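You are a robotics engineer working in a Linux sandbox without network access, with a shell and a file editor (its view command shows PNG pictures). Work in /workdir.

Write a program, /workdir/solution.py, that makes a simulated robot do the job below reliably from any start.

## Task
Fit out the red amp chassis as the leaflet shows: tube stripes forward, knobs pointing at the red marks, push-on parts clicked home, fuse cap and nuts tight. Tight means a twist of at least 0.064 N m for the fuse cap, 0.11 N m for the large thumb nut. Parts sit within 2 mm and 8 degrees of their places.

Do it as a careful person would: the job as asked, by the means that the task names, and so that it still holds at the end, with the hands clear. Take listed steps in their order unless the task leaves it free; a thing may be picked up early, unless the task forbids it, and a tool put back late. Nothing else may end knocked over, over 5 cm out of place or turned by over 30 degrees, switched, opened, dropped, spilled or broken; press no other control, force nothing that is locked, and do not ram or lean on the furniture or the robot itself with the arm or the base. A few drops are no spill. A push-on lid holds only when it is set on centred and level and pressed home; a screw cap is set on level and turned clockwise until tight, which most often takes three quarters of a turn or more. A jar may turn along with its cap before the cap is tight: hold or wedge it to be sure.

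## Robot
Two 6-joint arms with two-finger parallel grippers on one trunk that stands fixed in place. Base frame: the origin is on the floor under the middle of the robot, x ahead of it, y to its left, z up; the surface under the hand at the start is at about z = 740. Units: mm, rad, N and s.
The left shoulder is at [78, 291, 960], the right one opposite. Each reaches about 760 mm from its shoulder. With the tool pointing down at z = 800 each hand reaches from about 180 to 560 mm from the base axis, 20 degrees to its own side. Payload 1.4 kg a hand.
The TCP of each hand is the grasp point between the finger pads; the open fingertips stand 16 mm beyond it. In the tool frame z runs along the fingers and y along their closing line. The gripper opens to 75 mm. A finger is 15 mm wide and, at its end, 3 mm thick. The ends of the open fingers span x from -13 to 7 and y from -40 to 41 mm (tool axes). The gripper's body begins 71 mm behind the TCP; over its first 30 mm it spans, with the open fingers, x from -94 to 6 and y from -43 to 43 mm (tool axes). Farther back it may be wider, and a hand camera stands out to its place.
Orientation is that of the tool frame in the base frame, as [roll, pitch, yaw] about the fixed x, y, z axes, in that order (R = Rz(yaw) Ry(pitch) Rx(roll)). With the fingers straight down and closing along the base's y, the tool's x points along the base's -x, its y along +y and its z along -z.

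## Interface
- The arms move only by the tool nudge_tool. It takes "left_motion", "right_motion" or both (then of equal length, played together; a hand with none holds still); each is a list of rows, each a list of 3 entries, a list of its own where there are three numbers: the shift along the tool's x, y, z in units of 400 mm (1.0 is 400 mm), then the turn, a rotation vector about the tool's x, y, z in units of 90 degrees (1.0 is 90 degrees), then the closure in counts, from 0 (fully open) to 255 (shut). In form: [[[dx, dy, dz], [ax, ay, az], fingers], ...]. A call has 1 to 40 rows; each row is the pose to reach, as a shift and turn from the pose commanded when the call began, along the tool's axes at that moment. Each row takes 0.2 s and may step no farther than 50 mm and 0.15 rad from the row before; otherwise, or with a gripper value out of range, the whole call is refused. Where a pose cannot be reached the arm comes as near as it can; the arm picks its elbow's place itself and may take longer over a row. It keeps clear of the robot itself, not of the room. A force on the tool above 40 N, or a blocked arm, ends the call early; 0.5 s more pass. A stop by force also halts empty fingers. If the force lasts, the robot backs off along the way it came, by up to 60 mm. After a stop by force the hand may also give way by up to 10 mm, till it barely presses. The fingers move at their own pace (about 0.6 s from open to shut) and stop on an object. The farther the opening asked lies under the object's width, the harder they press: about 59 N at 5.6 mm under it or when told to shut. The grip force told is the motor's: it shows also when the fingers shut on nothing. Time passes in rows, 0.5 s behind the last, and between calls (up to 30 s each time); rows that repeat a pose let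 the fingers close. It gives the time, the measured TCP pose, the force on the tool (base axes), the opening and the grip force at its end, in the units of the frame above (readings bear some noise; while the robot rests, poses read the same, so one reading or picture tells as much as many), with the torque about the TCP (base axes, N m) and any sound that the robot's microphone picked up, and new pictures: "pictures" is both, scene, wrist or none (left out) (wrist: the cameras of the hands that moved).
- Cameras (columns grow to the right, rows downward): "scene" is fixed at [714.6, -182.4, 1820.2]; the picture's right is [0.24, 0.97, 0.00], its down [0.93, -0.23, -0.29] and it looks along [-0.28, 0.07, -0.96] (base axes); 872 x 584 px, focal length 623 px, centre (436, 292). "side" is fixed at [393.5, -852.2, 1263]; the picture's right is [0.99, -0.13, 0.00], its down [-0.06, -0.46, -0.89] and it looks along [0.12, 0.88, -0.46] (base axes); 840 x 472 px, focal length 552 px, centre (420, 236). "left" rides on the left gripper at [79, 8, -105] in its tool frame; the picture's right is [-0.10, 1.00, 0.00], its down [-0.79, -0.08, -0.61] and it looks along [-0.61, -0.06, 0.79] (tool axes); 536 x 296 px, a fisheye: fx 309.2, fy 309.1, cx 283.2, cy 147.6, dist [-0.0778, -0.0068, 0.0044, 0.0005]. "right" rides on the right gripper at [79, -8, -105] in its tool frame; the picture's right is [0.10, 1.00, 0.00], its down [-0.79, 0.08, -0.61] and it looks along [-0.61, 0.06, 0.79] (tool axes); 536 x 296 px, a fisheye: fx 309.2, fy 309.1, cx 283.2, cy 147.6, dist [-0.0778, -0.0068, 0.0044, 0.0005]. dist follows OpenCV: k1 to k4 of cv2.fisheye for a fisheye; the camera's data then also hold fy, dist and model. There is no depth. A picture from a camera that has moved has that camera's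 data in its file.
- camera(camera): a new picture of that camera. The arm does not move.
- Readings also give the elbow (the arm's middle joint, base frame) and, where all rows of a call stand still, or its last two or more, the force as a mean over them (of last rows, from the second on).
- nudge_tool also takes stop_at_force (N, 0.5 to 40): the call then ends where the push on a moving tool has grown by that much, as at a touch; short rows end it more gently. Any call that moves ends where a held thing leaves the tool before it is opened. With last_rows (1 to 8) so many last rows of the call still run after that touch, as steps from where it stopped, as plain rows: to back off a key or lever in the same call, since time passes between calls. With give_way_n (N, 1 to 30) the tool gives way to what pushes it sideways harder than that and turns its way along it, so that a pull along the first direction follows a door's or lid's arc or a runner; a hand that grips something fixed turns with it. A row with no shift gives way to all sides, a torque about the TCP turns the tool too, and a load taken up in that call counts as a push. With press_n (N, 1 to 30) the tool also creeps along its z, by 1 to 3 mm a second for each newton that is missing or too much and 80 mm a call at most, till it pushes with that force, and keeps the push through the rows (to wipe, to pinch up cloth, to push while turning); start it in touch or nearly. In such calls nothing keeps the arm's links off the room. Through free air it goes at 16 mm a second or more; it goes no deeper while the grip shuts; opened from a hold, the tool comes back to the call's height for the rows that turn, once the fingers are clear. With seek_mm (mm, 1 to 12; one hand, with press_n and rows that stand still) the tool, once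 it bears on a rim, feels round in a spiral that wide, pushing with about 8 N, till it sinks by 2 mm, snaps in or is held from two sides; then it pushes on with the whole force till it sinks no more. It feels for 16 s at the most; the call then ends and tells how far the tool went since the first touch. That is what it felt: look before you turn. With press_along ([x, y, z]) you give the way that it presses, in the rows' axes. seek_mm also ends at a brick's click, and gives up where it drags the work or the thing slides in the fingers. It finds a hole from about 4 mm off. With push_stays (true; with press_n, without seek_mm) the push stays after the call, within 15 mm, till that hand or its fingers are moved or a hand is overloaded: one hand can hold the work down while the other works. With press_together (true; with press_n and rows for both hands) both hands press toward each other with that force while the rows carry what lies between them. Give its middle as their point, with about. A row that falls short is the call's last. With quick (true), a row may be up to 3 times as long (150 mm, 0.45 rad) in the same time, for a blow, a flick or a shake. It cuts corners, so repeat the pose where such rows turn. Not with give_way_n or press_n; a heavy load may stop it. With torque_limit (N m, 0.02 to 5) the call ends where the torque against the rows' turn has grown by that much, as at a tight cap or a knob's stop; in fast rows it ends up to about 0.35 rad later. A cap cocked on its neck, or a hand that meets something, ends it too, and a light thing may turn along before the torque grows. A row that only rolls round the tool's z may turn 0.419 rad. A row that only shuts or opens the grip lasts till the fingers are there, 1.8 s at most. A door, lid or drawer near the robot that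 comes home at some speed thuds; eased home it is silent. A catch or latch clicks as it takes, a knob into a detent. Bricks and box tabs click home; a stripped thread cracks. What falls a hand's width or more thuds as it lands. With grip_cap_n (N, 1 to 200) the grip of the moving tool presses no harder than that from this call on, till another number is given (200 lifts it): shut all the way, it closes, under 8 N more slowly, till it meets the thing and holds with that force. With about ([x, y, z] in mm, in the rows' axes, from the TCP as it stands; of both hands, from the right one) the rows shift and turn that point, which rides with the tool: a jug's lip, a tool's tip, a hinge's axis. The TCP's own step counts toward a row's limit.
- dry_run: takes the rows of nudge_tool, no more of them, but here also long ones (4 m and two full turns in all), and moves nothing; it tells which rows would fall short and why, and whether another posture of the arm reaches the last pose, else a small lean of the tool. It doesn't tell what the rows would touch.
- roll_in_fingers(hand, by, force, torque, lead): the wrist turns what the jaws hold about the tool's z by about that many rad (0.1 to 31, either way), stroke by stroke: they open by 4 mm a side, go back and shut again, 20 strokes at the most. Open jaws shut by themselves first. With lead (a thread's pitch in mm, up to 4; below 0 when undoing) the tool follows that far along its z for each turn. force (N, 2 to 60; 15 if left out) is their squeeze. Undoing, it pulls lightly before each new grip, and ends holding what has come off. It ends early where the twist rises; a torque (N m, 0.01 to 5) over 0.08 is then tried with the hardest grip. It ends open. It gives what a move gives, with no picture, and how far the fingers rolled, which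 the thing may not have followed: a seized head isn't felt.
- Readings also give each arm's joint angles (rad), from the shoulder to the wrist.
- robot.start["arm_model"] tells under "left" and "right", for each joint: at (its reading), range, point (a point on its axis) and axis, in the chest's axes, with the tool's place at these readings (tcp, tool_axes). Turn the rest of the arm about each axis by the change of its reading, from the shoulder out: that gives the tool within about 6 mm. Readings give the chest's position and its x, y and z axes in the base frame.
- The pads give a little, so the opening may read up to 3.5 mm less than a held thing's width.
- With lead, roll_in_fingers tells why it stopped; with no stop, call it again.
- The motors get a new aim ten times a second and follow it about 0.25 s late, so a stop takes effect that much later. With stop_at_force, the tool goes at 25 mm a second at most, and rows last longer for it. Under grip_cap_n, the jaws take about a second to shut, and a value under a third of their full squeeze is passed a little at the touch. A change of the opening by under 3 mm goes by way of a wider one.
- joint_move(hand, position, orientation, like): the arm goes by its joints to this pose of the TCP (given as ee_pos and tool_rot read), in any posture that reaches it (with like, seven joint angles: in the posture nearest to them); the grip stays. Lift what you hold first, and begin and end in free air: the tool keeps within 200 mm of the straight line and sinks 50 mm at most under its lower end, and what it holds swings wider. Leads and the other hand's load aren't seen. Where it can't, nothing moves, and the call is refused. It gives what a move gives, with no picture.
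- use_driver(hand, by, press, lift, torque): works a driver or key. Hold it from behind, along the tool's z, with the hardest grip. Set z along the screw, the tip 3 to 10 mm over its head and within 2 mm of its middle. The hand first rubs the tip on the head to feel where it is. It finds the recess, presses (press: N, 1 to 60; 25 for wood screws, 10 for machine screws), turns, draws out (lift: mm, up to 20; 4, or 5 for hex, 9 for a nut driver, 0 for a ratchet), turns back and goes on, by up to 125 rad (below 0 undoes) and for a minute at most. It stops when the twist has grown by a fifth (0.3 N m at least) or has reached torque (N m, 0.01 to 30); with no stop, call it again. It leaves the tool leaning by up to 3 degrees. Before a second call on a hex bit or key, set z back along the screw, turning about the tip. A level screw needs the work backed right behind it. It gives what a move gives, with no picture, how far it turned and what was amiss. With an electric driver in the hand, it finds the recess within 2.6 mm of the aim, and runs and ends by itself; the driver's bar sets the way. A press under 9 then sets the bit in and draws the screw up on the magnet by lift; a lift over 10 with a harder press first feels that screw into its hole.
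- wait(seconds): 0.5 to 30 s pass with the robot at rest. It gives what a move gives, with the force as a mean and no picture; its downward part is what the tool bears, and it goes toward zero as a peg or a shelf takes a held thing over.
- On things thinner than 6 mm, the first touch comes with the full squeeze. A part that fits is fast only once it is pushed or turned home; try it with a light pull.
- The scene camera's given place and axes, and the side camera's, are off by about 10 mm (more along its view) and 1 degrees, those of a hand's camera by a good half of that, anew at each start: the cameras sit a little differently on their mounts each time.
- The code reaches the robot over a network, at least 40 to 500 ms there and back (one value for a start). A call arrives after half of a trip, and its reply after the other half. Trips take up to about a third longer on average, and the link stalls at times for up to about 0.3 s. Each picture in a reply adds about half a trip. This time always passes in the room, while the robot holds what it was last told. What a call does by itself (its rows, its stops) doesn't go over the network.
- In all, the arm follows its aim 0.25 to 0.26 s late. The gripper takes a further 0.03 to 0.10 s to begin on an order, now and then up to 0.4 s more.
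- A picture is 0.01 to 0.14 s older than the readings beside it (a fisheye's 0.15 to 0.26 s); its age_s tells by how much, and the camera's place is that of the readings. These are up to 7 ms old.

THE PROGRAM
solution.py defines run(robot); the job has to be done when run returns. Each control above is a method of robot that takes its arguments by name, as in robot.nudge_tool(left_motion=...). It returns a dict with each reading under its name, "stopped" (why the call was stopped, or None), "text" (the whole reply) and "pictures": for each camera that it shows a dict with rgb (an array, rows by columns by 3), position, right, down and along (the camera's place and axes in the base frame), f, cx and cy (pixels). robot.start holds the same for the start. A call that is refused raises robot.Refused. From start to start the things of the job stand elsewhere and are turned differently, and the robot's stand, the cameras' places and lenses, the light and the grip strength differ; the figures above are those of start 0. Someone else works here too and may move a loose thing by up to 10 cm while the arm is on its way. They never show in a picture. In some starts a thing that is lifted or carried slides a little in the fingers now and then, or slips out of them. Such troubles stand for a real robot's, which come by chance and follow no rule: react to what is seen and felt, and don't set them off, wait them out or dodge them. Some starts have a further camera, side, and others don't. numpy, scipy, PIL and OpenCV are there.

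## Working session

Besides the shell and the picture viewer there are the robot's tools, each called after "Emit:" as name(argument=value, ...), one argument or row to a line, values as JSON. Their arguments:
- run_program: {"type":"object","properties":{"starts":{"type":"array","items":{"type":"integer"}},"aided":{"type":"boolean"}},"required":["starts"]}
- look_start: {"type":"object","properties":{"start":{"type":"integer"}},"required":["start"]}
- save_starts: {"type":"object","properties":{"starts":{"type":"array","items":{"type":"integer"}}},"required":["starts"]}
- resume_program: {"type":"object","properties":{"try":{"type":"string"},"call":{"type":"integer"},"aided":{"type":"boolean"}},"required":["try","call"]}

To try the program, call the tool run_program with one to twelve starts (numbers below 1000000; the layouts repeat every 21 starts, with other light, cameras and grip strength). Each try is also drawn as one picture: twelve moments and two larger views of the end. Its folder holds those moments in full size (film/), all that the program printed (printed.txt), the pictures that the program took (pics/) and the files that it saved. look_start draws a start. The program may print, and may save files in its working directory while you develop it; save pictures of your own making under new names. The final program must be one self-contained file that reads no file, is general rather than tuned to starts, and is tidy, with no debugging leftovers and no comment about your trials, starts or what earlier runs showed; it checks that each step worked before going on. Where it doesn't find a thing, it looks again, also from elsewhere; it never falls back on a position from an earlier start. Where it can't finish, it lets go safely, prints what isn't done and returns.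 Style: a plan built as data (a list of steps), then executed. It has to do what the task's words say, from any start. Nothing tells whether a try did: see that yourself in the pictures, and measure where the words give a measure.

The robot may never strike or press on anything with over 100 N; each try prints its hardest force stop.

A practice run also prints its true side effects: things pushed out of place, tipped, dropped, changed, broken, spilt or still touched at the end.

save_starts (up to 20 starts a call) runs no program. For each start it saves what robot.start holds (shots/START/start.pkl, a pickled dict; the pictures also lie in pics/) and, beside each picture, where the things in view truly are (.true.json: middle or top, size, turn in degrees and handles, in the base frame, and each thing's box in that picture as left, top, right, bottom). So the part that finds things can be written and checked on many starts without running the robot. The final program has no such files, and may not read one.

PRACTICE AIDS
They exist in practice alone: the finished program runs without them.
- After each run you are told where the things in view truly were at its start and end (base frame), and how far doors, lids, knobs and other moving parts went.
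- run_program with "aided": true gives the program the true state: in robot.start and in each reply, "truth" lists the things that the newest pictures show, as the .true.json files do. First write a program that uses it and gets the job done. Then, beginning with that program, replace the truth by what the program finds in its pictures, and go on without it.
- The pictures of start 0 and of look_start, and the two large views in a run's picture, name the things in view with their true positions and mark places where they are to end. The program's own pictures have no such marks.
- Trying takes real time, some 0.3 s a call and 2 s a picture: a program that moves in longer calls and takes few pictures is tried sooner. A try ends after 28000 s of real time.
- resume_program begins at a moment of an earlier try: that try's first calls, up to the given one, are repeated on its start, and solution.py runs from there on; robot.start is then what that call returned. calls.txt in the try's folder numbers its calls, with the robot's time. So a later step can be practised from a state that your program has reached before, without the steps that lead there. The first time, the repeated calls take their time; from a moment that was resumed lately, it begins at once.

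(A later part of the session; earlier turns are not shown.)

```bash
cd /workdir; cat src/p3_shapes.py src/p4_world.py
```

```text
# ---------------------------------------------------------------- shapes

TABLE, BOARD, DECK = 740., 749., 806.
TUBE_ROW, PANEL_ROW = -10.2, -68.3
NOVAL_TOP, OCTAL_TOP = 817.7, 820.9
NOVALS, OCTALS, SHAFTS, POSTS = (138., 90.), (8., -46., -103.), (110., 50., -10.), (50., -152.)
LAMP, FUSE_HOLDER = -75., -135.
BIG_RINGS, SMALL_RINGS = [(50, -235), (50, -310), (-25, -310)], [(30, 300), (30, 235)]
FUSE_STAND, JEWEL_RING, NUT_PINS = (-25, -235), (-100, -300), [(-160, -200), (-160, -260)]


def box(x0, x1, y0, y1, z0, z1):
    """A solid: its middle, its half sizes along x and y, a radius added to those, its half height."""
    return [(x0 + x1) / 2, (y0 + y1) / 2, (z0 + z1) / 2, abs(x1 - x0) / 2, abs(y1 - y0) / 2, 0, (z1 - z0) / 2]


def post(x, y, radius, z0, z1):
    return [x, y, (z0 + z1) / 2, 0, 0, radius, (z1 - z0) / 2]


@dataclass(eq=False)
class Fixture:
    """A shape whose edges are the same from every side."""
    samples: np.ndarray
    solids: list

    def outline(self, eye):
        return self.samples


def chassis_shape():
    parts = [straight((x, -160, DECK), (x, 160, DECK), (way, 0, 0), "cream", "red") for x, way in ((-94.3, 1), (-41.6, -1))]
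    parts += [straight((-90, side * 165.2, DECK), (-46, side * 165.2, DECK), (0, -side, 0), "cream", "red", 4) for side in (1, -1)]
    parts += [circle((TUBE_ROW, y, OCTAL_TOP), 16.8, "white", "shade") for y in OCTALS[:2]]
    parts += [circle((TUBE_ROW, y, NOVAL_TOP), 11.85, "white", "shade") for y in NOVALS]
    for y in OCTALS:
        parts.append(np.delete(circle((TUBE_ROW, y, OCTAL_TOP), 3.6, "black", "white", 8), 4, 0))
        parts += [edges((TUBE_ROW, y, OCTAL_TOP) + 8.73 * spokes(8, np.pi / 8), np.eye(3)[k], np.eye(3)[1 - k], "ink", "white", 1.2)
                  for k in (0, 1)]
    for y in OCTALS + NOVALS:
        parts.append(straight((-29.4, y, DECK), (-35.4, y, DECK), (0, 1, 0), "white", "red", 2, 1.6))
        parts.append(edges((-37.7 if y in OCTALS else -34.8, y, DECK), (0, 1, 0), (1, 0, 0), "white", "red"))
    for y in SHAFTS:
        out = turn(Z, np.r_[-5:0, 1:6] * 26.8 * DEG)[:, :3, X]
        parts.append(edges((PANEL_ROW, y, DECK) + 20 * out, out, np.cross([0, 0, 1], out), "ink", "cream", .4))
        parts += [straight((-42.9, y + side * 3.6, DECK), (-47.3, y + side * 1.1, DECK), (0, -side, 0), "mark", "cream", 2.5)
                  for side in (1, -1)]
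    solids = [box(-95, 95, -170, 170, BOARD, DECK), box(36, 90, -147, -53, DECK, 872), box(40, 86, -38, 32, DECK, 858),
              post(66, 100, 18, DECK, 855), post(PANEL_ROW, LAMP, 8.5, DECK, 814.5),
              post(PANEL_ROW, FUSE_HOLDER, 9, DECK, 817), post(PANEL_ROW, FUSE_HOLDER, 6, DECK, 824)]
    solids += [post(TUBE_ROW, y, 17, DECK, OCTAL_TOP) for y in OCTALS] + [post(TUBE_ROW, y, 12, DECK, NOVAL_TOP) for y in NOVALS]
    solids += [post(PANEL_ROW, y, 3, DECK, 820) for y in SHAFTS]
    solids += [post(TUBE_ROW, y, radius, DECK, top) for y in POSTS for radius, top in ((5, 920), (2.5, 933))]
    return Fixture(np.vstack(parts), solids)


def board_shape():
    parts = [straight((x, -355, BOARD), (x, 355, BOARD), (way, 0, 0), "board", "wood", 15) for x, way in ((-210, 1), (110, -1))]
    parts += [straight((-205, side * 360, BOARD), (105, side * 360, BOARD), (0, -side, 0), "board", "wood", 12) for side in (1, -1)]
    solids = [box(15, 290, -700, -470, TABLE, 850), box(15, 290, 490, 720, TABLE, 850),
              post(*FUSE_STAND, 8.5, BOARD, 761), post(*JEWEL_RING, 9, BOARD, 758)]
    solids += [post(*place, 2.5, BOARD, 754) for place in NUT_PINS]
    solids += [box(-197, -137, side * 51, side * 60, BOARD, 761) for side in (1, -1)]
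    for places, outer, inner, top in ((BIG_RINGS, 18.9, 10, 765.9), (SMALL_RINGS, 13.8, 6.7, 759.6)):
        for place in places:
            parts += [circle((*place, top), inner, "hole", "ring", 12), circle((*place, top), outer, "ring", "bark", 12)]
            solids.append(post(*place, outer, BOARD, top))
    return Fixture(np.vstack(parts), solids)


def easel_shape():
    """The leaflet on its stand, with the origin under the middle of its lower edge."""
    lean = shift(z=TABLE + 2) @ turn(Y, 29.5 * DEG)
    parts = []
    for corners, inside, outside, step in (([(208, 298), (208, 0), (-208, 0), (-208, 298)], "paper", "wood", 30),
                                           ([(-184, 36), (-184, 83), (-62, 83), (-62, 36)], "red", "paper", 12),
                                           ([(62, 70), (88, 38), (-22, 17), (-42, 58)], "red", "paper", 12),
                                           ([(184, 236), (192, 218), (112, 197), (102, 222)], "red", "paper", 12)):
        corners = carry(lean, [(0, y, up) for y, up in corners])
        parts += [straight(start, end, np.cross(unit(end - start), lean[:3, X]), inside, outside, step)
                  for start, end in zip(corners, corners[1:])]
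    solids = [box(up * np.tan(29.5 * DEG) - 4, 190, -214, 214, TABLE + up, TABLE + up + 22) for up in range(0, 260, 22)]
    return Fixture(np.vstack(parts), solids)


# Mean and deviation of brightness against the floor, of redness and of yellowness, all as logarithms.
MATERIALS = dict(black=((-1.15, .08, .1), (.33, .07, .1)), glass=((-.15, .06, .145), (.22, .04, .055)),
                 silver=((0, .13, .18), (.28, .06, .1)), brown=((-.6, .47, .45), (.25, .1, .12)),
                 green=((-.28, -.65, .65), (.25, .3, .18)), brass=((-.1, .25, .82), (.5, .08, .22)),
                 white=((.25, .08, .13), (.3, .05, .08)), moss=((-.5, -.24, .29), (.25, .08, .08)))
EDGE = -1


def patches(points, normal, area, material):
    """Features that are pieces of a surface: place, normal, area, material."""
    points = np.atleast_2d(points)
    return np.column_stack([points, np.broadcast_to(normal, points.shape), np.full(len(points), area),
                            np.full(len(points), list(MATERIALS).index(material))])


def creases(corners, step):
    """Features along a line through corners: place, tangent, length, EDGE."""
    pieces = []
    for start, end in zip(corners, corners[1:]):
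        samples = straight(start, end, 0, step=step)
        pieces += [(*row[:6], length(np.subtract(end, start)) / len(samples), EDGE) for row in samples]
    return np.array(pieces)


@dataclass(eq=False)
class Kind:
    """A kind of part: a turned profile and perhaps a straight-sided block."""
    name: str
    profile: list             # from the bottom: z, radius, material from there on
    rims: list                # z and radius of the circles that show as edges
    grips: list               # between which heights it may be held, its width there, at which spins (None: any)
    tilts: tuple              # the tilts at which it comes to rest; the second is the one to lay it down at
    depths: tuple             # how far beyond the TCP it may be held
    asides: tuple = (0,)      # how far from its axis it may be held
    block: tuple = None       # corners (anticlockwise), bottom, top, material
    lines: tuple = ()         # marks on the block's top: start, end, width, colour
    holes: tuple = ()         # in the block's top: y, radius
    stripe: tuple = None      # between which heights it runs, and at which radius
    rolls: dict = field(default_factory=dict)    # at which spins it rests at a tilt, if that matters
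    lifts: tuple = (0,)       # how far over the floor it may rest, in its holder
    squeeze: float = 45

    def __post_init__(self):
        self.levels, self.radii = np.array([entry[:2] for entry in self.profile], float).T
        self.height, self.radius = self.levels[-1], self.radii.max()
        self.middle = np.array([0, 0, self.height / 2])
        self.keyed = bool(self.stripe or self.block)
        self.bore = np.interp(np.arange(-1, self.height + 1, .5) + .25, self.levels, self.radii, 0, 0).astype(np.float32)
        step = max(self.height / 24, 2)
        self.solids, wall, fixed = [], [], []
        for (z0, r0, material), (z1, r1, _) in zip(self.profile, self.profile[1:]):
            span = np.hypot(z1 - z0, r1 - r0)
            if z1 > z0 and r0 + r1:
                self.solids.append(post(0, 0, max(r0, r1), z0, z1))
                count = int(span / step) + 1
                wall += [(z0 + t * (z1 - z0), r0 + t * (r1 - r0), (z1 - z0) / span, (r0 - r1) / span, span / count)
                         for t in (np.arange(count) + .5) / count if material != "pins"]
            if material in MATERIALS:
                count = int(span / step / 2) + 1
                for k, t in enumerate((np.arange(count) + .5) / count):
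                    z, r = z0 + t * (z1 - z0), r0 + t * (r1 - r0)
                    out = spokes(int(np.pi * r / step) + 1, k)
                    fixed.append(patches(r * out + (0, 0, z), (out * (z1 - z0) + (0, 0, r0 - r1)) / span,
                                         2 * np.pi * r * span / count / len(out), material))
        for z, r in self.rims:
            rim = circle((0, 0, z), r, count=max(int(2 * np.pi * r / step), 10))
            fixed.append(np.c_[rim[:, :6], np.tile((2 * np.pi * r / len(rim), EDGE), (len(rim), 1))])
        self.wall = np.array(wall, np.float32).reshape(-1, 5)
        rings = {*zip(self.levels, self.radii), *map(tuple, self.wall[::2, :2])}
        self.hull = np.vstack([r * spokes(12 if r else 1) + (0, 0, z) for z, r in rings])
        self.marks = np.zeros((0, 13))
        self.fixed = np.vstack(fixed + (self.add_block() if self.block else [])).astype(np.float32)
        self.extent = np.ptp(self.hull, axis=0).max()
        self.materials = np.unique(self.fixed[self.fixed[:, 7] != EDGE, 7]).astype(int)

    def add_block(self):
        corners, bottom, top, material = self.block
        ring = np.array(corners + corners[:1], float)
        step = max(np.ptp(ring, axis=0).max() / 40, 2.5)
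        self.faces = unit(np.diff(ring, axis=0)[:, ::-1] * (1, -1))
        self.faces = np.c_[self.faces, (self.faces * ring[1:]).sum(1)].astype(np.float32)
        self.solids.append(box(ring[:, X].min(), ring[:, X].max(), ring[:, Y].min(), ring[:, Y].max(), bottom, top))
        rings = [np.c_[ring, np.full(len(ring), z)] for z in (bottom, top)]
        self.hull = np.vstack([self.hull, *rings])
        features = [creases(line, step) for line in [*rings, *zip(rings[0][1:], rings[1][1:])]]
        for face, start, end in zip(self.faces, ring, ring[1:]):
            middles = straight((*start, (bottom + top) / 2), (*end, (bottom + top) / 2), 0, step=2 * step)[:, POINT]
            area = length(end - start) * (top - bottom) / len(middles)
            features += [patches(middles, (*face[:2], 0), area, material)] if material else []
        marks = [circle((0, y, top), radius, "black", "white", 8) for y, radius in self.holes]
        if self.holes:
            face = grid(np.linspace(-20, 20, 5), np.linspace(-110, 110, 23), [top])
            face = face[(np.abs(face[:, X]) > 17) | ((np.abs(face[:, Y]) > 85) & (face[:, X] != 0))]
            features += [patches(face[k::2], (0, 0, 1), 70, shine) for k, shine in enumerate(("white", "silver"))]
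        for start, end, width, colour in self.lines:
            start, end = np.array((*start, top)), np.array((*end, top))
            marks.append(straight(start, end, np.cross((0, 0, 1), unit(end - start)), colour,
                                  "black" if colour == "white" else "white", 1.5 * step, width))
            features += [] if self.holes else [patches(marks[-1][:, POINT], (0, 0, 1), 9 * step, colour)]
        self.marks = np.vstack([self.marks, *marks])
        return features

    def contains(self, x, y, z):
        """Which points lie clearly inside."""
        inside = np.hypot(x, y) < self.bore[np.clip(2 * z + 2, 0, len(self.bore) - 1).astype(int)] - .6
        if self.block:
            within = (z > self.block[1] + .3) & (z < self.block[2] - .3)
            for face in self.faces:
                within &= x * face[0] + y * face[1] < face[2] - .4
            inside |= within
        return inside

    def features(self, eyes):
        """What each eye sees of it: places, directions, sizes across the line of sight, materials."""
        eyes = eyes.astype(np.float32)[:, None]
        z, r, out, up, span = np.tile(self.wall, (2, 1)).T
        grazing = (r - up * (eyes[..., Z] - z) / out) / (length(eyes[..., :2]) + 1e-3)
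        sides = np.repeat(np.float32([1, -1]), len(self.wall))
        angle = np.arctan2(eyes[..., Y], eyes[..., X]) + sides * np.arccos(np.clip(grazing, -1, 1))
        cos, sin = np.cos(angle), np.sin(angle)
        contour = np.stack(np.broadcast_arrays(r * cos, r * sin, z, -up * cos, -up * sin, out, span * (np.abs(grazing) < 1),
                                               np.float32(EDGE)), -1)
        features = np.concatenate([contour, np.broadcast_to(self.fixed, (len(eyes),) + self.fixed.shape)], 1)
        points, directions, materials = features[..., :3], features[..., 3:6], features[0, :, 7].astype(int)
        views = unit(eyes - points)
        facing = np.einsum("...k,...k", views, directions)
        sizes = features[..., 6] * np.where(materials == EDGE, np.sqrt(np.maximum(1 - facing ** 2, 0)), np.maximum(facing - .15, 0))
        for distance in (2.5, 7, 14, 25):
            sizes *= ~self.contains(*np.moveaxis(points + distance * views, -1, 0))
        return points, directions, sizes, materials

    def outline(self, eye):
        points, directions, sizes, materials = self.features(eye[None])
        chosen = (materials == EDGE) & (sizes[0] > .7)
        points, tangents = points[0, chosen], directions[0, chosen]
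        samples = edges(points, tangents, unit(np.cross(tangents, eye - points)))
        return np.vstack([samples, self.marks]) if eye[Z] > self.height + 10 else samples


OCTAL_PINS = [(0, 0, "pins"), (0, 9.5, "pins"), (14.5, 9.5, None)]
PREAMP = Kind("preamp tube", [(0, 0, "pins"), (0, 6, "pins"), (7, 6, "glass"), (7, 9.5, "glass"), (9, 10.5, "glass"),
                              (44, 10.5, None), (49, 8.5, None), (53, 3, "pins"), (56, 0, None)],
              [(7.5, 10), (43, 10.5)], [((12, 44), 21, None)], (0, 90, 72), (2, 9), stripe=(14, 40, 10.6), lifts=(0, 3))
POWER = Kind("power tube", OCTAL_PINS + [(14.5, 16, "black"), (35, 16, None), (35, 14.3, "glass"), (72, 14.3, None),
                                         (79, 12, None), (84, 6, None), (85, 0, None)],
             [(14.5, 16), (35, 15.5), (71, 14.3)], [((37, 72), 28.6, None)], (0, 92, 74, 102), (-4, 5), stripe=(16, 33, 16.2), lifts=(0, 2.5))
RECTIFIER = Kind("rectifier", OCTAL_PINS + [(14.5, 16, "brown"), (35.5, 16, None), (35.5, 14.3, "glass"), (50, 17.3, "glass"),
                                            (61, 19.3, "glass"), (68, 19.5, "glass"), (77, 17.5, "glass"), (88, 12.8, None),
                                            (97, 12.8, None), (103, 8, None), (105, 0, None)],
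                 [(14.5, 16), (35.5, 15.5)], [((56, 74), 38.5, None)], (0, 87, 77, 100), (-8, 3), stripe=(16, 34, 16.2), lifts=(0, 2.5))
SHIELD = Kind("shield", [(0, 0, None), (0, 13.5, "silver"), (66, 13.5, None), (66, 0, None)],
              [(0, 13.3), (66, 13.2), (66, 6)], [((24, 66), 27, None)], (0, 90, 180), (-2, 7))
KNOB = Kind("knob", [(0, 0, "black"), (0, 10.5, "black"), (9, 10.5, "black"), (10.5, 7, None), (10.5, 0, None), (20, 0, None)],
            [(0, 10.5)], [((3, 10), 21, (345, 0, 15, 165, 180, 195)), ((11, 20), 30, (90, 270))], (0, 100, 29, 180), (7, 10, 13),
            block=([(-13, -5.5), (2, -5.5), (17, -1.3), (17, 1.3), (2, 5.5), (-13, 5.5)], 11, 20, "black"),
            lines=[((0, 0), (16, 0), 1.8, "white")], rolls={100: (-110, -70, 70, 110, 180), 29: (0,)})
FUSE = Kind("fuse", [(0, 0, None), (0, 3.1, None), (6.5, 3.1, "white"), (25.5, 3.1, None), (32, 3.1, None), (32, 0, None)],
            [(0, 3.1), (32, 3.1)], [((20, 32), 6.2, None)], (0, 90), (8, 11, 14))
JEWEL = Kind("jewel", [(0, 0, None), (0, 3.5, None), (7, 3.5, None), (7, 8.5, None), (14, 8.5, None), (14, 7, "green"),
                       (17.5, 4.8, "green"), (19, 0, None)],
             [(0, 3.5), (7, 8.5), (14, 8.5), (14, 7)], [((7, 14), 17, None)], (0, 90, 49, 137, 180), (7, 10, 12))
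CAP = Kind("fuse cap", [(0, 0, "black"), (0, 9.3, "black"), (23, 9.3, None), (23, 0, None)],
           [(0, 9.3), (23, 9.2)], [((6, 23), 18.6, None)], (0, 90), (4, 9))
NUT = Kind("thumb nut", [(0, 0, "brass"), (0, 5.5, "brass"), (4, 5.5, "brass"), (4, 10, "brass"), (11, 10, "brass"),
                         (11, 3, None), (11, 0, None)],
           [(4, 10), (11, 9.8), (11, 2.5)], [((4, 11), 20, None)], (0, 90, 35, 180), (10, 11, 12))
GUARD = Kind("guard", [(0, 0, None), (11, 0, None)], [], [((0, 11), 48, (90, 270))], (0,), (8, 11), (-85, -40, 0, 40, 85),
             block=([(-24, -114), (24, -114), (24, 114), (-24, 114)], 0, 11, None), holes=[(-101, 3), (101, 3)],
             lines=[((-15, y), (15, y), 3.6, "black") for y in range(-77, 78, 11)], lifts=(0, 12), squeeze=60)
BALL = [(35 - 25.5 * np.cos(angle), 25.5 * np.sin(angle), "moss") for angle in np.arange(60, 181, 20) * DEG]
DISH = Kind("dish", [(0, 0, None), (22, 0, None)] + BALL, [], [], (0,), (),
            block=([(-32, -32), (32, -32), (32, 32), (-32, 32)], 0, 23, None))
# ---------------------------------------------------------------- the world and its free room

PAD = np.array([(6, 16), (-7, 16), (-38, -28), (-75, -47), (-94, -53), (-94, -71), (6, -71)], np.float32)
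CAMERA = {hand: framed([[-.0975 * side, -.787, -.6092], [.9952, -.0771 * side, -.0597 * side], [0, -.6121, .7908]],
                       (79.2, 7.74 * side, -105.2)) for hand, side in SIDE.items()}


def finger_thickness(z):
    return np.interp(z, (-49.4, -11, 16), (23.5, 7.7, 2.9))


def hand_balls(inner, outer):
    """Balls (x, y, z, radius) round a hand whose fingers move between two openings; the radii hold a margin."""
    rim = []
    for start, end in zip(PAD, np.roll(PAD, -1, 0)):
        step = 6 if min(start[1], end[1]) > -30 else 13
        rim += list(np.linspace(start, end, int(length(end - start) / step) + 1, endpoint=False))
    rim += [(6, 10), (6, 4), (6, -8), (-5, 0), (-15, -15), (-10, -32), (-25, -45), (-50, -55)]
    balls = [(x, side * y, z, .6 + (16 - z) / 30) for x, z in rim for side in (1, -1)
             for y in (inner / 2, outer / 2 + finger_thickness(z))]
    balls += [(x, y, -86, 20) for x in np.linspace(-80, -8, 4) for y in np.linspace(-30, 30, 3)]
    balls += [(x, 0, -114, 12) for x in (10, 30, 50)]
    return np.array(balls + [(83, 0, -108, 25), (-44, 0, -120, 36), (-44, 0, -175, 60)])


def part_balls(kind, held):
    """Balls that fill a part held at a pose in the tool's frame."""
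    balls = []
    for x, y, z, half_x, half_y, radius, half_z in kind.solids:
        size = min(half_x + radius, half_y + radius, max(half_z, 4))
        spans = [max(half - size, 0) for half in (half_x + radius, half_y + radius, half_z)]
        steps = [np.linspace(-span, span, int(np.ceil(span / max(size, 6))) + 1) for span in spans]
        balls += [(*centre, size) for centre in carry(held, grid(*steps) + (x, y, z))]
    return np.array(balls)


class Solids:
    """The solids of some bodies, to measure distances to."""

    def __init__(self, bodies):
        tables = [np.reshape(body.shape.solids, (-1, 7)) for body in bodies]
        self.frames = np.concatenate([shift(*-table[:, :3].T) @ inverse(body.pose)
                                      for body, table in zip(bodies, tables)]).astype(np.float32)
        self.sizes = np.concatenate(tables)[:, 3:].astype(np.float32)

    @staticmethod
    def gap(points, frame, size):
        x, y, z = np.abs(frame[:3, :3] @ points.T + frame[:3, 3:])
        x, y, z = x - size[0], y - size[1], z - size[3]
        flat = np.hypot(np.maximum(x, 0), np.maximum(y, 0)) + np.minimum(np.maximum(x, y), 0) - size[2]
        return np.hypot(np.maximum(flat, 0), np.maximum(z, 0)) + np.minimum(np.maximum(flat, z), 0)

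    def distance(self, points):
        flat = np.reshape(points, (-1, 3)).astype(np.float32)
        nearest = np.full(len(flat), 999, np.float32)
        for frame, size in zip(self.frames, self.sizes):
            np.minimum(nearest, self.gap(flat, frame, size), out=nearest)
        return nearest.reshape(np.shape(points)[:-1])

    def block(self, points, eye):
        """Which points have a solid between them and the eye."""
        starts = carry(self.frames, points + 3 * unit(eye - points))
        ways = carry(self.frames, [eye]) - starts + 1e-6
        halves = np.c_[self.sizes[:, :2] + self.sizes[:, 2:3], self.sizes[:, 3]][:, None] - .7
        enter = np.maximum(((-starts - np.sign(ways) * halves) / ways).max(-1), 0)
        leave = np.minimum(((-starts + np.sign(ways) * halves) / ways).min(-1), 1)
        solid, point = np.nonzero(enter < leave)
        start, way = starts[solid, point, :2], ways[solid, point, :2]
        nearest = np.clip(-(start * way).sum(-1) / (way * way).sum(-1), enter[solid, point], leave[solid, point])
        radius = self.sizes[solid, 2]
        blocked = np.zeros(len(points), bool)
        blocked[point[(radius == 0) | (length(start + nearest[:, None] * way) < radius - .7)]] = True
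        return blocked

    def clearance(self, poses, balls, enough=25):
        """For each pose, the least gap between the balls and the solids, up to enough."""
        least = np.full(len(poses), float(enough))
        cells = np.unique(np.floor(balls[:, :3] / 45), axis=0, return_inverse=True)[1].ravel()
        for group in (balls[cells == cell] for cell in range(cells.max() + 1)):
            middle = group[:, :3].mean(0)
            extent = (length(group[:, :3] - middle) + group[:, 3]).max()
            centres = carry(poses, middle[None])[:, 0].astype(np.float32)
            points = carry(poses, group[:, :3]).astype(np.float32)
            for frame, size in zip(self.frames, self.sizes):
                near = np.flatnonzero((self.gap(centres, frame, size) < extent + least) & (least > -8))
                if len(near):
                    gaps = self.gap(points[near].reshape(-1, 3), frame, size).reshape(len(near), -1) - group[:, 3]
                    least[near] = np.minimum(least[near], gaps.min(1))
        return least


@dataclass(eq=False)
class Part(Body):
    fitted: bool = False


class World:
    """What is known of the bench."""

    def __init__(self):
        self.base = np.eye(4)
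        self.board = Body(board_shape(), np.eye(4), spread(1e-3, 1e-2))
        self.chassis = Body(chassis_shape(), np.eye(4), spread((1e-3, 1e-3, 5), (30, 30, 1e-2)))
        trunk = [box(-80, 166, -432, 432, 800, 863)] + [post(*place[:2], 62, 860, 1200) for place in SHOULDER.values()]
        self.trunk = Body(Fixture(np.zeros((0, 13)), trunk), np.eye(4), np.eye(6))
        floor = [box(-210, 110, -360, 360, TABLE - 20, BOARD), box(-258, 500, -800, 800, TABLE - 40, TABLE)]
        self.floor = Body(Fixture(np.zeros((0, 13)), floor), np.eye(4), np.eye(6))
        self.easel = Body(easel_shape(), shift(150), spread((1e-3, 1e-3, 2), (8, 8, 1e-2)))
        self.others = [Body(self.easel.shape, shift(150, y), None) for y in (-130, 130)]
        self.parts = []

    def solids(self, but=()):
        bodies = [self.floor, self.board, self.chassis, self.trunk, *self.others, *self.parts]
        return Solids([body for body in bodies if body not in but])

    def hidden(self, points, eye, body):
        """Which points of a body have something else between them and the eye."""
        unseen = [self.trunk, *self.others] + [body] * isinstance(body, Part)
        return self.solids(but=unseen).block(points, eye)


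def on_board(points):
    return (np.abs(points[..., X] + 50) < 160) & (np.abs(points[..., Y]) < 360)


def floor_under(points):
    return np.where(on_board(points), BOARD, TABLE)


def put_down(kind, poses):
    """The poses, raised or lowered till the part touches the board or the table."""
    hull = carry(poses, kind.hull)
    return shift(z=(floor_under(hull) - hull[..., Z]).max(-1)) @ poses
```

```bash
cd /workdir; cat src/p5_arm.py src/p6_planning.py
```

```text
# ---------------------------------------------------------------- the arms

SHAKE = np.array([1, 1, -1.3, 1.5, 2, 3]) * DEG
SHAKE_DECAY = np.array([.6, -.5, .4, -.3, .23, -.16, .1, -.06, 0])
POSTURE_ERROR = spread(.25, 1.2)
ARM_ERRORS = np.r_[[3 * DEG] * 6, 30, 30, 3]
OPEN = 75


def finger_edges(opening):
    samples = []
    for side in (1, -1):
        corners = np.array([(6, 23.2, -49.4), (6, 7.3, -11), (6, 2.55, 16), (6, 0, 16), (-6.9, 0, 16), (-38, 0, -28)])
        corners = (corners + (0, opening / 2 + .33, 0)) * (1, side, 1)
        for first, inward, step in ((0, (0, -side, 0), 4), (1, (0, -side, 0), 3.4), (2, (0, 0, -1), .9),
                                    (3, (0, side, 0), 4), (4, (1, 0, 0), 4)):
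            samples.append(straight(corners[first], corners[first + 1], inward, "finger", "behind", step))
    return np.vstack(samples)


class Arm:
    """One arm. Its joint angles are the true ones: the readings plus offsets that the pictures show."""

    def __init__(self, robot, hand, world):
        self.robot, self.hand, self.world, self.side = robot, hand, world, SIDE[hand]
        self.reading = robot.start
        self.command = self.read_pose()
        self.closure = round(255 * (1 - min(self.opening, OPEN) / OPEN))
        self.errors = np.zeros(15)
        self.finger_mount, self.mount_cov = CAMERA[hand], spread(.4, 5)
        self.sightings = []
        self.local = np.eye(4)
        self.bias = np.zeros(6)
        self.aim = self.joints()
        self.part = self.held = None
        self.sounds = []

    # -- where it is

    def read_pose(self):
        axes = Rotation.from_euler("xyz", self.reading[self.hand + "_tool_rot"]).as_matrix()
        return framed(axes, self.reading[self.hand + "_ee_pos"] - SHOULDER[self.hand])

    @property
    def opening(self):
        return self.reading[self.hand + "_opening"]

    @property
    def mount(self):
        return self.finger_mount @ twist(self.errors[9:])

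    def root(self, errors=None):
        return self.world.base @ shift(*SHOULDER[self.hand] + (self.errors if errors is None else errors)[6:9])

    def joints(self):
        return backward(self.read_pose()) + self.errors[:6]

    def pose_at(self, q):
        return self.local @ self.root() @ forward(q)

    def pose(self):
        return self.pose_at(self.joints())

    def solve(self, poses):
        return backward(inverse(self.local @ self.root()) @ poses)

    def leeway(self, q):
        return np.minimum(leeway(q), leeway(q - self.errors[:6]))

    # -- its camera

    def picture(self):
        """A new picture, with the camera where the joints put it and the fingers masked."""
        picture = Picture(self.robot.camera(camera=self.hand)["pictures"][self.hand])
        picture.read = backward(shift(*-SHOULDER[self.hand]) @ picture.told @ inverse(CAMERA[self.hand]))
        picture.assume(self.root() @ forward(picture.read + self.errors[:6]) @ self.mount, POSTURE_ERROR)
        self.cover_fingers(picture)
        return picture

    def cover_fingers(self, picture):
        half = self.opening / 2
        pieces = [[(x, y, -71) for x in (-94, 8) for y in np.linspace(-45, 45, 7)] + [(8, y, -101) for y in (-45, 0, 45)]]
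        for side in (1, -1):
            for corners in (PAD[[0, 1, 2, 6]], PAD[2:]):
                rim = np.linspace(corners, np.roll(corners, -1, 0), 6).reshape(-1, 2)
                pieces.append([(x, side * (half + y), z) for x, z in rim for y in (0, finger_thickness(z))])
        for piece in pieces:
            pixels = picture.project(carry(inverse(self.mount), piece))
            cv2.fillConvexPoly(picture.covered, cv2.convexHull(np.round(pixels).astype(np.int32)), 1)
        picture.covered = cv2.dilate(picture.covered, np.ones((7, 7), np.uint8))

    def find_mount(self):
        """Find how the camera sits on the hand from the outline of the open fingers."""
        picture = Picture(self.robot.camera(camera=self.hand)["pictures"][self.hand])
        fingers = Body(Fixture(finger_edges(self.opening), []), np.eye(4), spread(1e-3, 1e-2))
        picture.assume(CAMERA[self.hand], spread(.4, 6))
        steps = np.arange(-15, 15.1, 1.5)
        mounts = CAMERA[self.hand] @ shift(*grid(steps, steps, np.arange(-21, 22, 3)).T)
        picture.pose = mounts[picture.agreement(fingers.shape.samples, inverse(mounts)).argmax()]
        [(count, good)] = adjust(picture, [fingers])
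        if good < .3 * count:
            raise Trouble(f"the {self.hand} fingers are not clear in the picture")
        self.finger_mount, self.mount_cov = picture.pose, picture.cov + spread(.05, .3)

    def learn(self, picture):
        """Refit the arm's errors with one more picture whose camera pose has been measured."""
        pose, information = picture.evidence()
        weight = np.linalg.inv(np.linalg.cholesky(np.linalg.inv(information) + POSTURE_ERROR))
        self.sightings.append((picture.read, pose, weight))
        reads, poses, weights = (np.array(column) for column in zip(*self.sightings))
        mount_weight = np.linalg.inv(np.linalg.cholesky(self.mount_cov))

        def misses(errors):
            cameras = self.root(errors) @ forward(reads + errors[:6]) @ self.finger_mount @ twist(errors[9:])
            seen = weights @ untwist(inverse(cameras) @ poses)[..., None]
            return np.r_[seen.ravel(), errors[:9] / ARM_ERRORS, mount_weight @ errors[9:]]

        before = self.errors
        self.errors = least_squares(misses, before, loss="soft_l1", f_scale=2, x_scale="jac").x
        self.aim = self.aim + (self.errors - before)[:6]

    def anchor(self, picture):
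        """Until the next long move, take the hand to be where this picture shows it."""
        self.local = picture.pose @ inverse(self.root() @ forward(picture.read + self.errors[:6]) @ self.mount)

    # -- moving it

    def take(self, reply):
        self.reading = reply
        self.sounds += re.findall(r"heard: (.*)", reply["text"])
        if reply["stopped"]:
            self.command, self.bias = self.read_pose(), np.zeros(6)
            self.aim = self.joints()
            raise (Trouble if "force" in reply["stopped"] or not self.part else Slipped)(reply["stopped"])

    def send(self, rows, push=0, **options):
        """Go through rows of joint angles, 0.2 s each; push is added to them to press with."""
        rows = np.reshape(rows, (-1, 6))
        poses = [self.command]
        for pose in forward(rows + push + self.bias - self.errors[:6]):
            step = untwist(inverse(poses[-1]) @ pose)
            count = int(max(length(step[:3]) / .14, length(step[3:]) / 48)) + 1
            poses += list(poses[-1] @ twist(np.linspace(0, step, count + 1)[1:-1])) + [pose]
        for first in range(1, len(poses), 40):
            batch = np.array(poses[first:first + 40])
            motion = [[(step[3:] / 400).tolist(), (step[:3] / (90 * DEG)).tolist(), self.closure]
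                      for step in untwist(inverse(self.command) @ batch)]
            self.command, self.aim = batch[-1], rows[-1]
            self.take(self.robot.nudge_tool(**{self.hand + "_motion": motion}, pictures="none", **options))

    def synchronise(self):
        """Make the commanded pose a known one."""
        position, angles = self.reading[self.hand + "_ee_pos"], self.reading[self.hand + "_tool_rot"]
        self.command = self.read_pose()
        try:
            self.take(self.robot.joint_move(hand=self.hand, position=list(position), orientation=list(angles)))
        except self.robot.Refused:
            self.send(self.aim + SHAKE_DECAY[:, None] * SHAKE)
            self.command = self.read_pose()
        self.aim = backward(self.command) + self.errors[:6]

    def follow(self, path, speed=40):
        """Go along a dense path of joint angles, at up to speed mm a row, starting and stopping gently."""
        poses = forward(path)
        steps = untwist(inverse(poses[:-1]) @ poses[1:])
        way = np.r_[0, np.cumsum(np.maximum(length(steps[:, 3:]), 330 * length(steps[:, :3])) + 1e-6)]
        marks = np.linspace(0, way[-1], 200)
        pace = np.minimum(speed, 3 + np.sqrt(14 * np.minimum(marks, way[-1] - marks)))
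        clock = np.r_[0, np.cumsum(np.diff(marks) / pace[1:])]
        stops = np.interp(np.linspace(0, clock[-1], int(clock[-1]) + 2)[1:], clock, marks)
        self.send(np.transpose([np.interp(stops, way, angles) for angles in path.T]))

    def line(self, start, end):
        """The joint angles along a straight line of the tool."""
        step = untwist(inverse(start) @ end)
        count = int(max(length(step[3:]) / 5, length(step[:3]) / .03)) + 2
        return self.solve(start @ twist(np.linspace(0, step, count)))

    def slide(self, *poses, speed=12):
        """Move the tool in straight lines through poses."""
        poses = [self.pose_at(self.aim), *poses]
        self.follow(np.vstack([self.line(*pair) for pair in zip(poses, poses[1:])]), speed)

    def settle(self, pose, tolerance=.5):
        """Come to rest on a pose, shaking the friction out of the joints."""
        q = self.solve(pose)
        for _ in range(3):
            self.send(q + SHAKE_DECAY[:, None] * SHAKE)
            miss = untwist(inverse(self.pose()) @ pose)
            if length(miss[3:]) < tolerance and length(miss[:3]) < .5 * DEG:
                break
            self.bias += np.clip(.85 * (q - self.joints()), -DEG, DEG)

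    def pressing(self, q, point, force):
        """What to add to the joint angles q for the hand to press down at a point without moving."""
        root = inverse(self.local @ self.root())
        return joint_torques(q, carry(root, [point])[0], root[:3, :3] @ (0, 0, -force)) / STIFFNESS

    def open_to(self, opening, push=0):
        self.closure = int(np.clip(255 * (1 - opening / OPEN), 0, 255))
        self.send(self.aim, push, grip_cap_n=200)

    def shut(self, squeeze, push=0):
        self.closure = 255
        self.send([self.aim] * 3, push, grip_cap_n=squeeze)
# ---------------------------------------------------------------- grasps, regrasps and paths

SPINS = np.arange(24) * 15 * DEG
NEVER = 1e3
REGRASP_COST = 6
FINGER_ROOM = 11


def on_pad(points):
    """How far inside a finger's face points of the tool's frame lie."""
    return np.array([cv2.pointPolygonTest(PAD, (float(x), float(z)), True) for x, _, z in points])


class Grasps:
    """The ways to hold a kind of part: poses[spin, hold] is the tool in the part's frame."""

    def __init__(self, kind):
        holds, costs, widths, pitches = [], [], [], []
        for band, width, spins in kind.grips:
            levels = np.arange(0, kind.height + .1, 1.)
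            in_band = (levels >= band[0]) & (levels <= band[1])
            wider = (np.interp(levels, kind.levels, kind.radii) > width / 2 + .4) & ~in_band
            heights = {max(band[1] - 12, np.mean(band)), min(band[0] + 12, np.mean(band))}
            for pitch, height, depth, aside in grid(np.arange(-130, 131, 10) * DEG, sorted(heights), kind.depths, kind.asides):
                hold = pointing((aside, 0, height), 0, pitch) @ shift(1.5 + max(8 - depth, 0) / 4, 0, -depth)
                axis = carry(inverse(hold), np.outer(levels, (0, 0, 1)) + (aside, 0, 0))
                inside = on_pad(axis)
                touch = (inside[in_band] > 1.5).sum()
                wanted = min(band[1] - band[0], 22)
                if touch < min(6, wanted) or (inside[wider] > -2.5).any() or axis[:, Z].min() < kind.radius - 64:
                    continue
                cost = 2 * max(1 - touch / wanted, 0) + (max(depth - 4, 0) / 8) ** 2 + abs(aside) / 50
                holds.append(hold), widths.append(width), pitches.append(pitch)
                costs.append([cost if spins is None or round(spin / DEG) in spins else NEVER for spin in SPINS])
        self.poses = turn(Z, SPINS)[:, None] @ np.array(holds)
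        self.cost, self.widths, self.pitches = np.transpose(costs), np.array(widths), np.array(pitches)


@dataclass(eq=False)
class Move:
    """A pick and what follows it: the goal, or a rest at which to take a new grip."""
    cost: float
    grasp: np.ndarray
    width: float
    target: np.ndarray
    final: bool


class Planner:
    def __init__(self, world):
        self.world = world
        self.grasps = {}

    def grasps_of(self, kind):
        if kind not in self.grasps:
            self.grasps[kind] = Grasps(kind)
        return self.grasps[kind]

    def pose_costs(self, arm, poses, width, but, lift=25):
        """How awkward each tool pose is, for the joints and for the room round the hand."""
        room = np.minimum(arm.leeway(arm.solve(poses)), arm.leeway(arm.solve(shift(z=lift) @ poses)))
        costs = np.where((room > .015) & (poses[:, Z, Z] < -.25), 3 * np.maximum(1 - room / .2, 0) ** 2, NEVER)
        balls = hand_balls(width, width + FINGER_ROOM)
        for solids, wanted in ((Solids([self.world.floor]), 2.5), (self.world.solids([self.world.floor, *but]), 7)):
            left = np.flatnonzero(costs < NEVER)
            if len(left):
                gap = solids.clearance(poses[left], balls, wanted)
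                costs[left] += np.where(gap > 0, 5 * (1 - gap / wanted) ** 2, NEVER)
        return costs

    def rest_costs(self, arm, part, rest, lift=25, spins=slice(None)):
        """The cost of every grasp of a part at a pose."""
        grasps = self.grasps_of(part.shape)
        costs = np.full(grasps.cost.shape, NEVER)
        for width in set(grasps.widths):
            chosen = np.zeros(costs.shape, bool)
            chosen[spins] = grasps.widths == width
            costs[chosen] = self.pose_costs(arm, rest @ grasps.poses[chosen], width, [part], lift)
        return costs

    def free_spot(self, arm, part):
        """An open, level place within easy reach."""
        places = grid(np.arange(-190, 120, 15), arm.side * np.arange(100, 600, 15), [BOARD + 6])
        edge = np.abs(Solids.gap(places, inverse(shift(-50, 0, BOARD)), (160, 360, 0, 50)))
        solids = self.world.solids([self.world.floor, part])
        room = np.minimum(solids.distance(places), solids.distance(places + (0, 0, 60)))
        reach = length(places[:, :2] - arm.root()[:2, 3])
        need = part.shape.height / 2 + 20
        merit = np.minimum(room, 100) - np.abs(reach - 350) / 5 - 3 * np.maximum(need - edge, 0)
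        place = places[merit.argmax()]
        return np.r_[place[:2], floor_under(place)]

    def rests(self, arm, part):
        """The poses in which a part may be put down, each with its cost."""
        kind, spot = part.shape, self.free_spot(arm, part)
        rests = [(shift(*spot), 0)]
        if kind.lying:
            lie = turn(Y, kind.lying * DEG) @ shift(z=-kind.height / 2)
            sink = (carry(lie, np.c_[kind.radii, 0 * kind.radii, kind.levels]))[:, Z].min()
            rests += [(shift(*spot - (0, 0, sink)) @ turn(Z, angle) @ lie, 1) for angle in SPINS[::2]]
        return rests

    def plan(self, arm, part, goal, lift, held=None):
        """The cheapest next move on the way to the goal; with held, the part is already in the hand."""
        kind, grasps = part.shape, self.grasps_of(part.shape)
        rolled = (np.arange(24)[:, None] + np.arange(24)) % 24
        at_goal = self.rest_costs(arm, part, goal, lift) + 1.5 * (grasps.pitches / (45 * DEG)) ** 2
        goal_spins = at_goal[rolled[:1] if kind.keyed else rolled]
        here = self.rest_costs(arm, part, part.pose) + grasps.cost if held is None else 0
        ways, targets = [goal_spins], [goal @ turn(Z, SPINS[:len(goal_spins)])]
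        if held is not None or (here + goal_spins.min(0)).min() > here.min() + goal_spins.min() + REGRASP_COST - 1:
            rests = self.rests(arm, part) if kind is not GUARD else []
            tables = [self.rest_costs(arm, part, rest, spins=slice(None, None, 12 if extra else 1))[rolled] + extra
                      for rest, extra in rests]
            for _ in range(3):
                onward = np.concatenate(ways).min(0) + grasps.cost
                ways = [goal_spins] + [table + REGRASP_COST + (table + onward).min((1, 2), keepdims=True) for table in tables]
            targets += [rest @ turn(Z, SPINS) for rest, _ in rests]
        ways, targets = np.concatenate(ways), np.concatenate(targets)
        if held is not None:
            apart = untwist((held @ grasps.poses).reshape(-1, 4, 4))
            nearest = np.argmin(length(apart[:, :3]) * 60 + length(apart[:, 3:]))
            here = np.where(np.arange(grasps.cost.size) == nearest, 0, NEVER).reshape(grasps.cost.shape)
        way, spin, hold = np.unravel_index((ways + here).argmin(), ways.shape)
        return Move(ways[way, spin, hold] + here[spin, hold], grasps.poses[spin, hold], grasps.widths[hold], targets[way],
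                    way < len(goal_spins))

    def balls(self, arm):
        balls = hand_balls(arm.opening, arm.opening)
        return np.vstack([balls, part_balls(arm.part.shape, arm.held)]) if arm.part else balls

    def margin(self, arm, path, wanted):
        """By how much a path keeps the wanted clearance; near its ends it may have less."""
        poses = arm.pose_at(path)
        gaps = self.world.solids([arm.part]).clearance(poses, self.balls(arm), wanted + 1)
        way = np.r_[0, np.cumsum(length(np.diff(poses[:, :3, 3], axis=0)))]
        needed = np.minimum(wanted, np.minimum(gaps[0] + way / 8, gaps[-1] + (way[-1] - way) / 8) - 1)
        return (gaps - needed).min()

    def route(self, arm, goal):
        """A clear path of joint angles from where the arm is."""
        def raised(q, height):
            pose = arm.pose_at(q)
            lifts = shift(z=np.linspace(0, max(height - pose[Z, 3], 0), 4)[1:])
            lowest = np.minimum(np.maximum(LOWEST + .08, [-9, -9, STRAIGHT_ELBOW + .3, -9, -9, -9]), q)
            return list(np.clip(arm.solve(lifts @ pose), lowest, np.maximum(HIGHEST - .08, q)))

        def dense(corners):
            return np.vstack([np.linspace(a, b, int(np.abs((b - a) * (45, 45, 35, 25, 20, 12)).sum()) + 2)
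                              for a, b in zip(corners, corners[1:])])

        options = [[arm.aim, goal]]
        options += [[arm.aim, *raised(arm.aim, height), *raised(goal, height)[::-1], goal]
                    for height in (830, 880, 930, 980, 1030, 1080)]
        options += [[arm.aim, *raised(arm.aim, height), np.array([arm.aim[0], .1, 1.5, 1.2, 0, arm.aim[5]]),
                     np.array([goal[0], .1, 1.5, 1.2, 0, goal[5]]), *raised(goal, height)[::-1], goal] for height in (0, 900, 1000)]
        best = -np.inf, None
        for corners in options:
            path = dense(corners)
            best = max(best, (self.margin(arm, path, 20), path), key=lambda entry: entry[0])
            if best[0] >= 0:
                break
        if best[0] < -12:
            raise Blocked("no clear way for the arm")
        return best[1]

    def standoff(self, arm, pose, opening, distance=40, but=()):
        """The best pose from which to come to a grasp in a straight line, or to which to leave it."""
        ways = unit(np.array([(0, 0, up) - (1 - up) * pose[:3, Z] for up in (.5, 1, 0)] + [-pose[:3, Z] * (1, 1, .3)]))
        solids, balls = self.world.solids(but), hand_balls(opening, opening)

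        def merit(way):
            poses = shift(*(np.linspace(.25, 1, 5)[:, None] * way * distance).T) @ pose
            gaps = solids.clearance(poses, balls, 6)
            return gaps.min() + gaps.mean() / 4 + 100 * min(arm.leeway(arm.solve(poses)).min() - .03, 0)

        return shift(*max(ways, key=merit) * distance) @ pose
```

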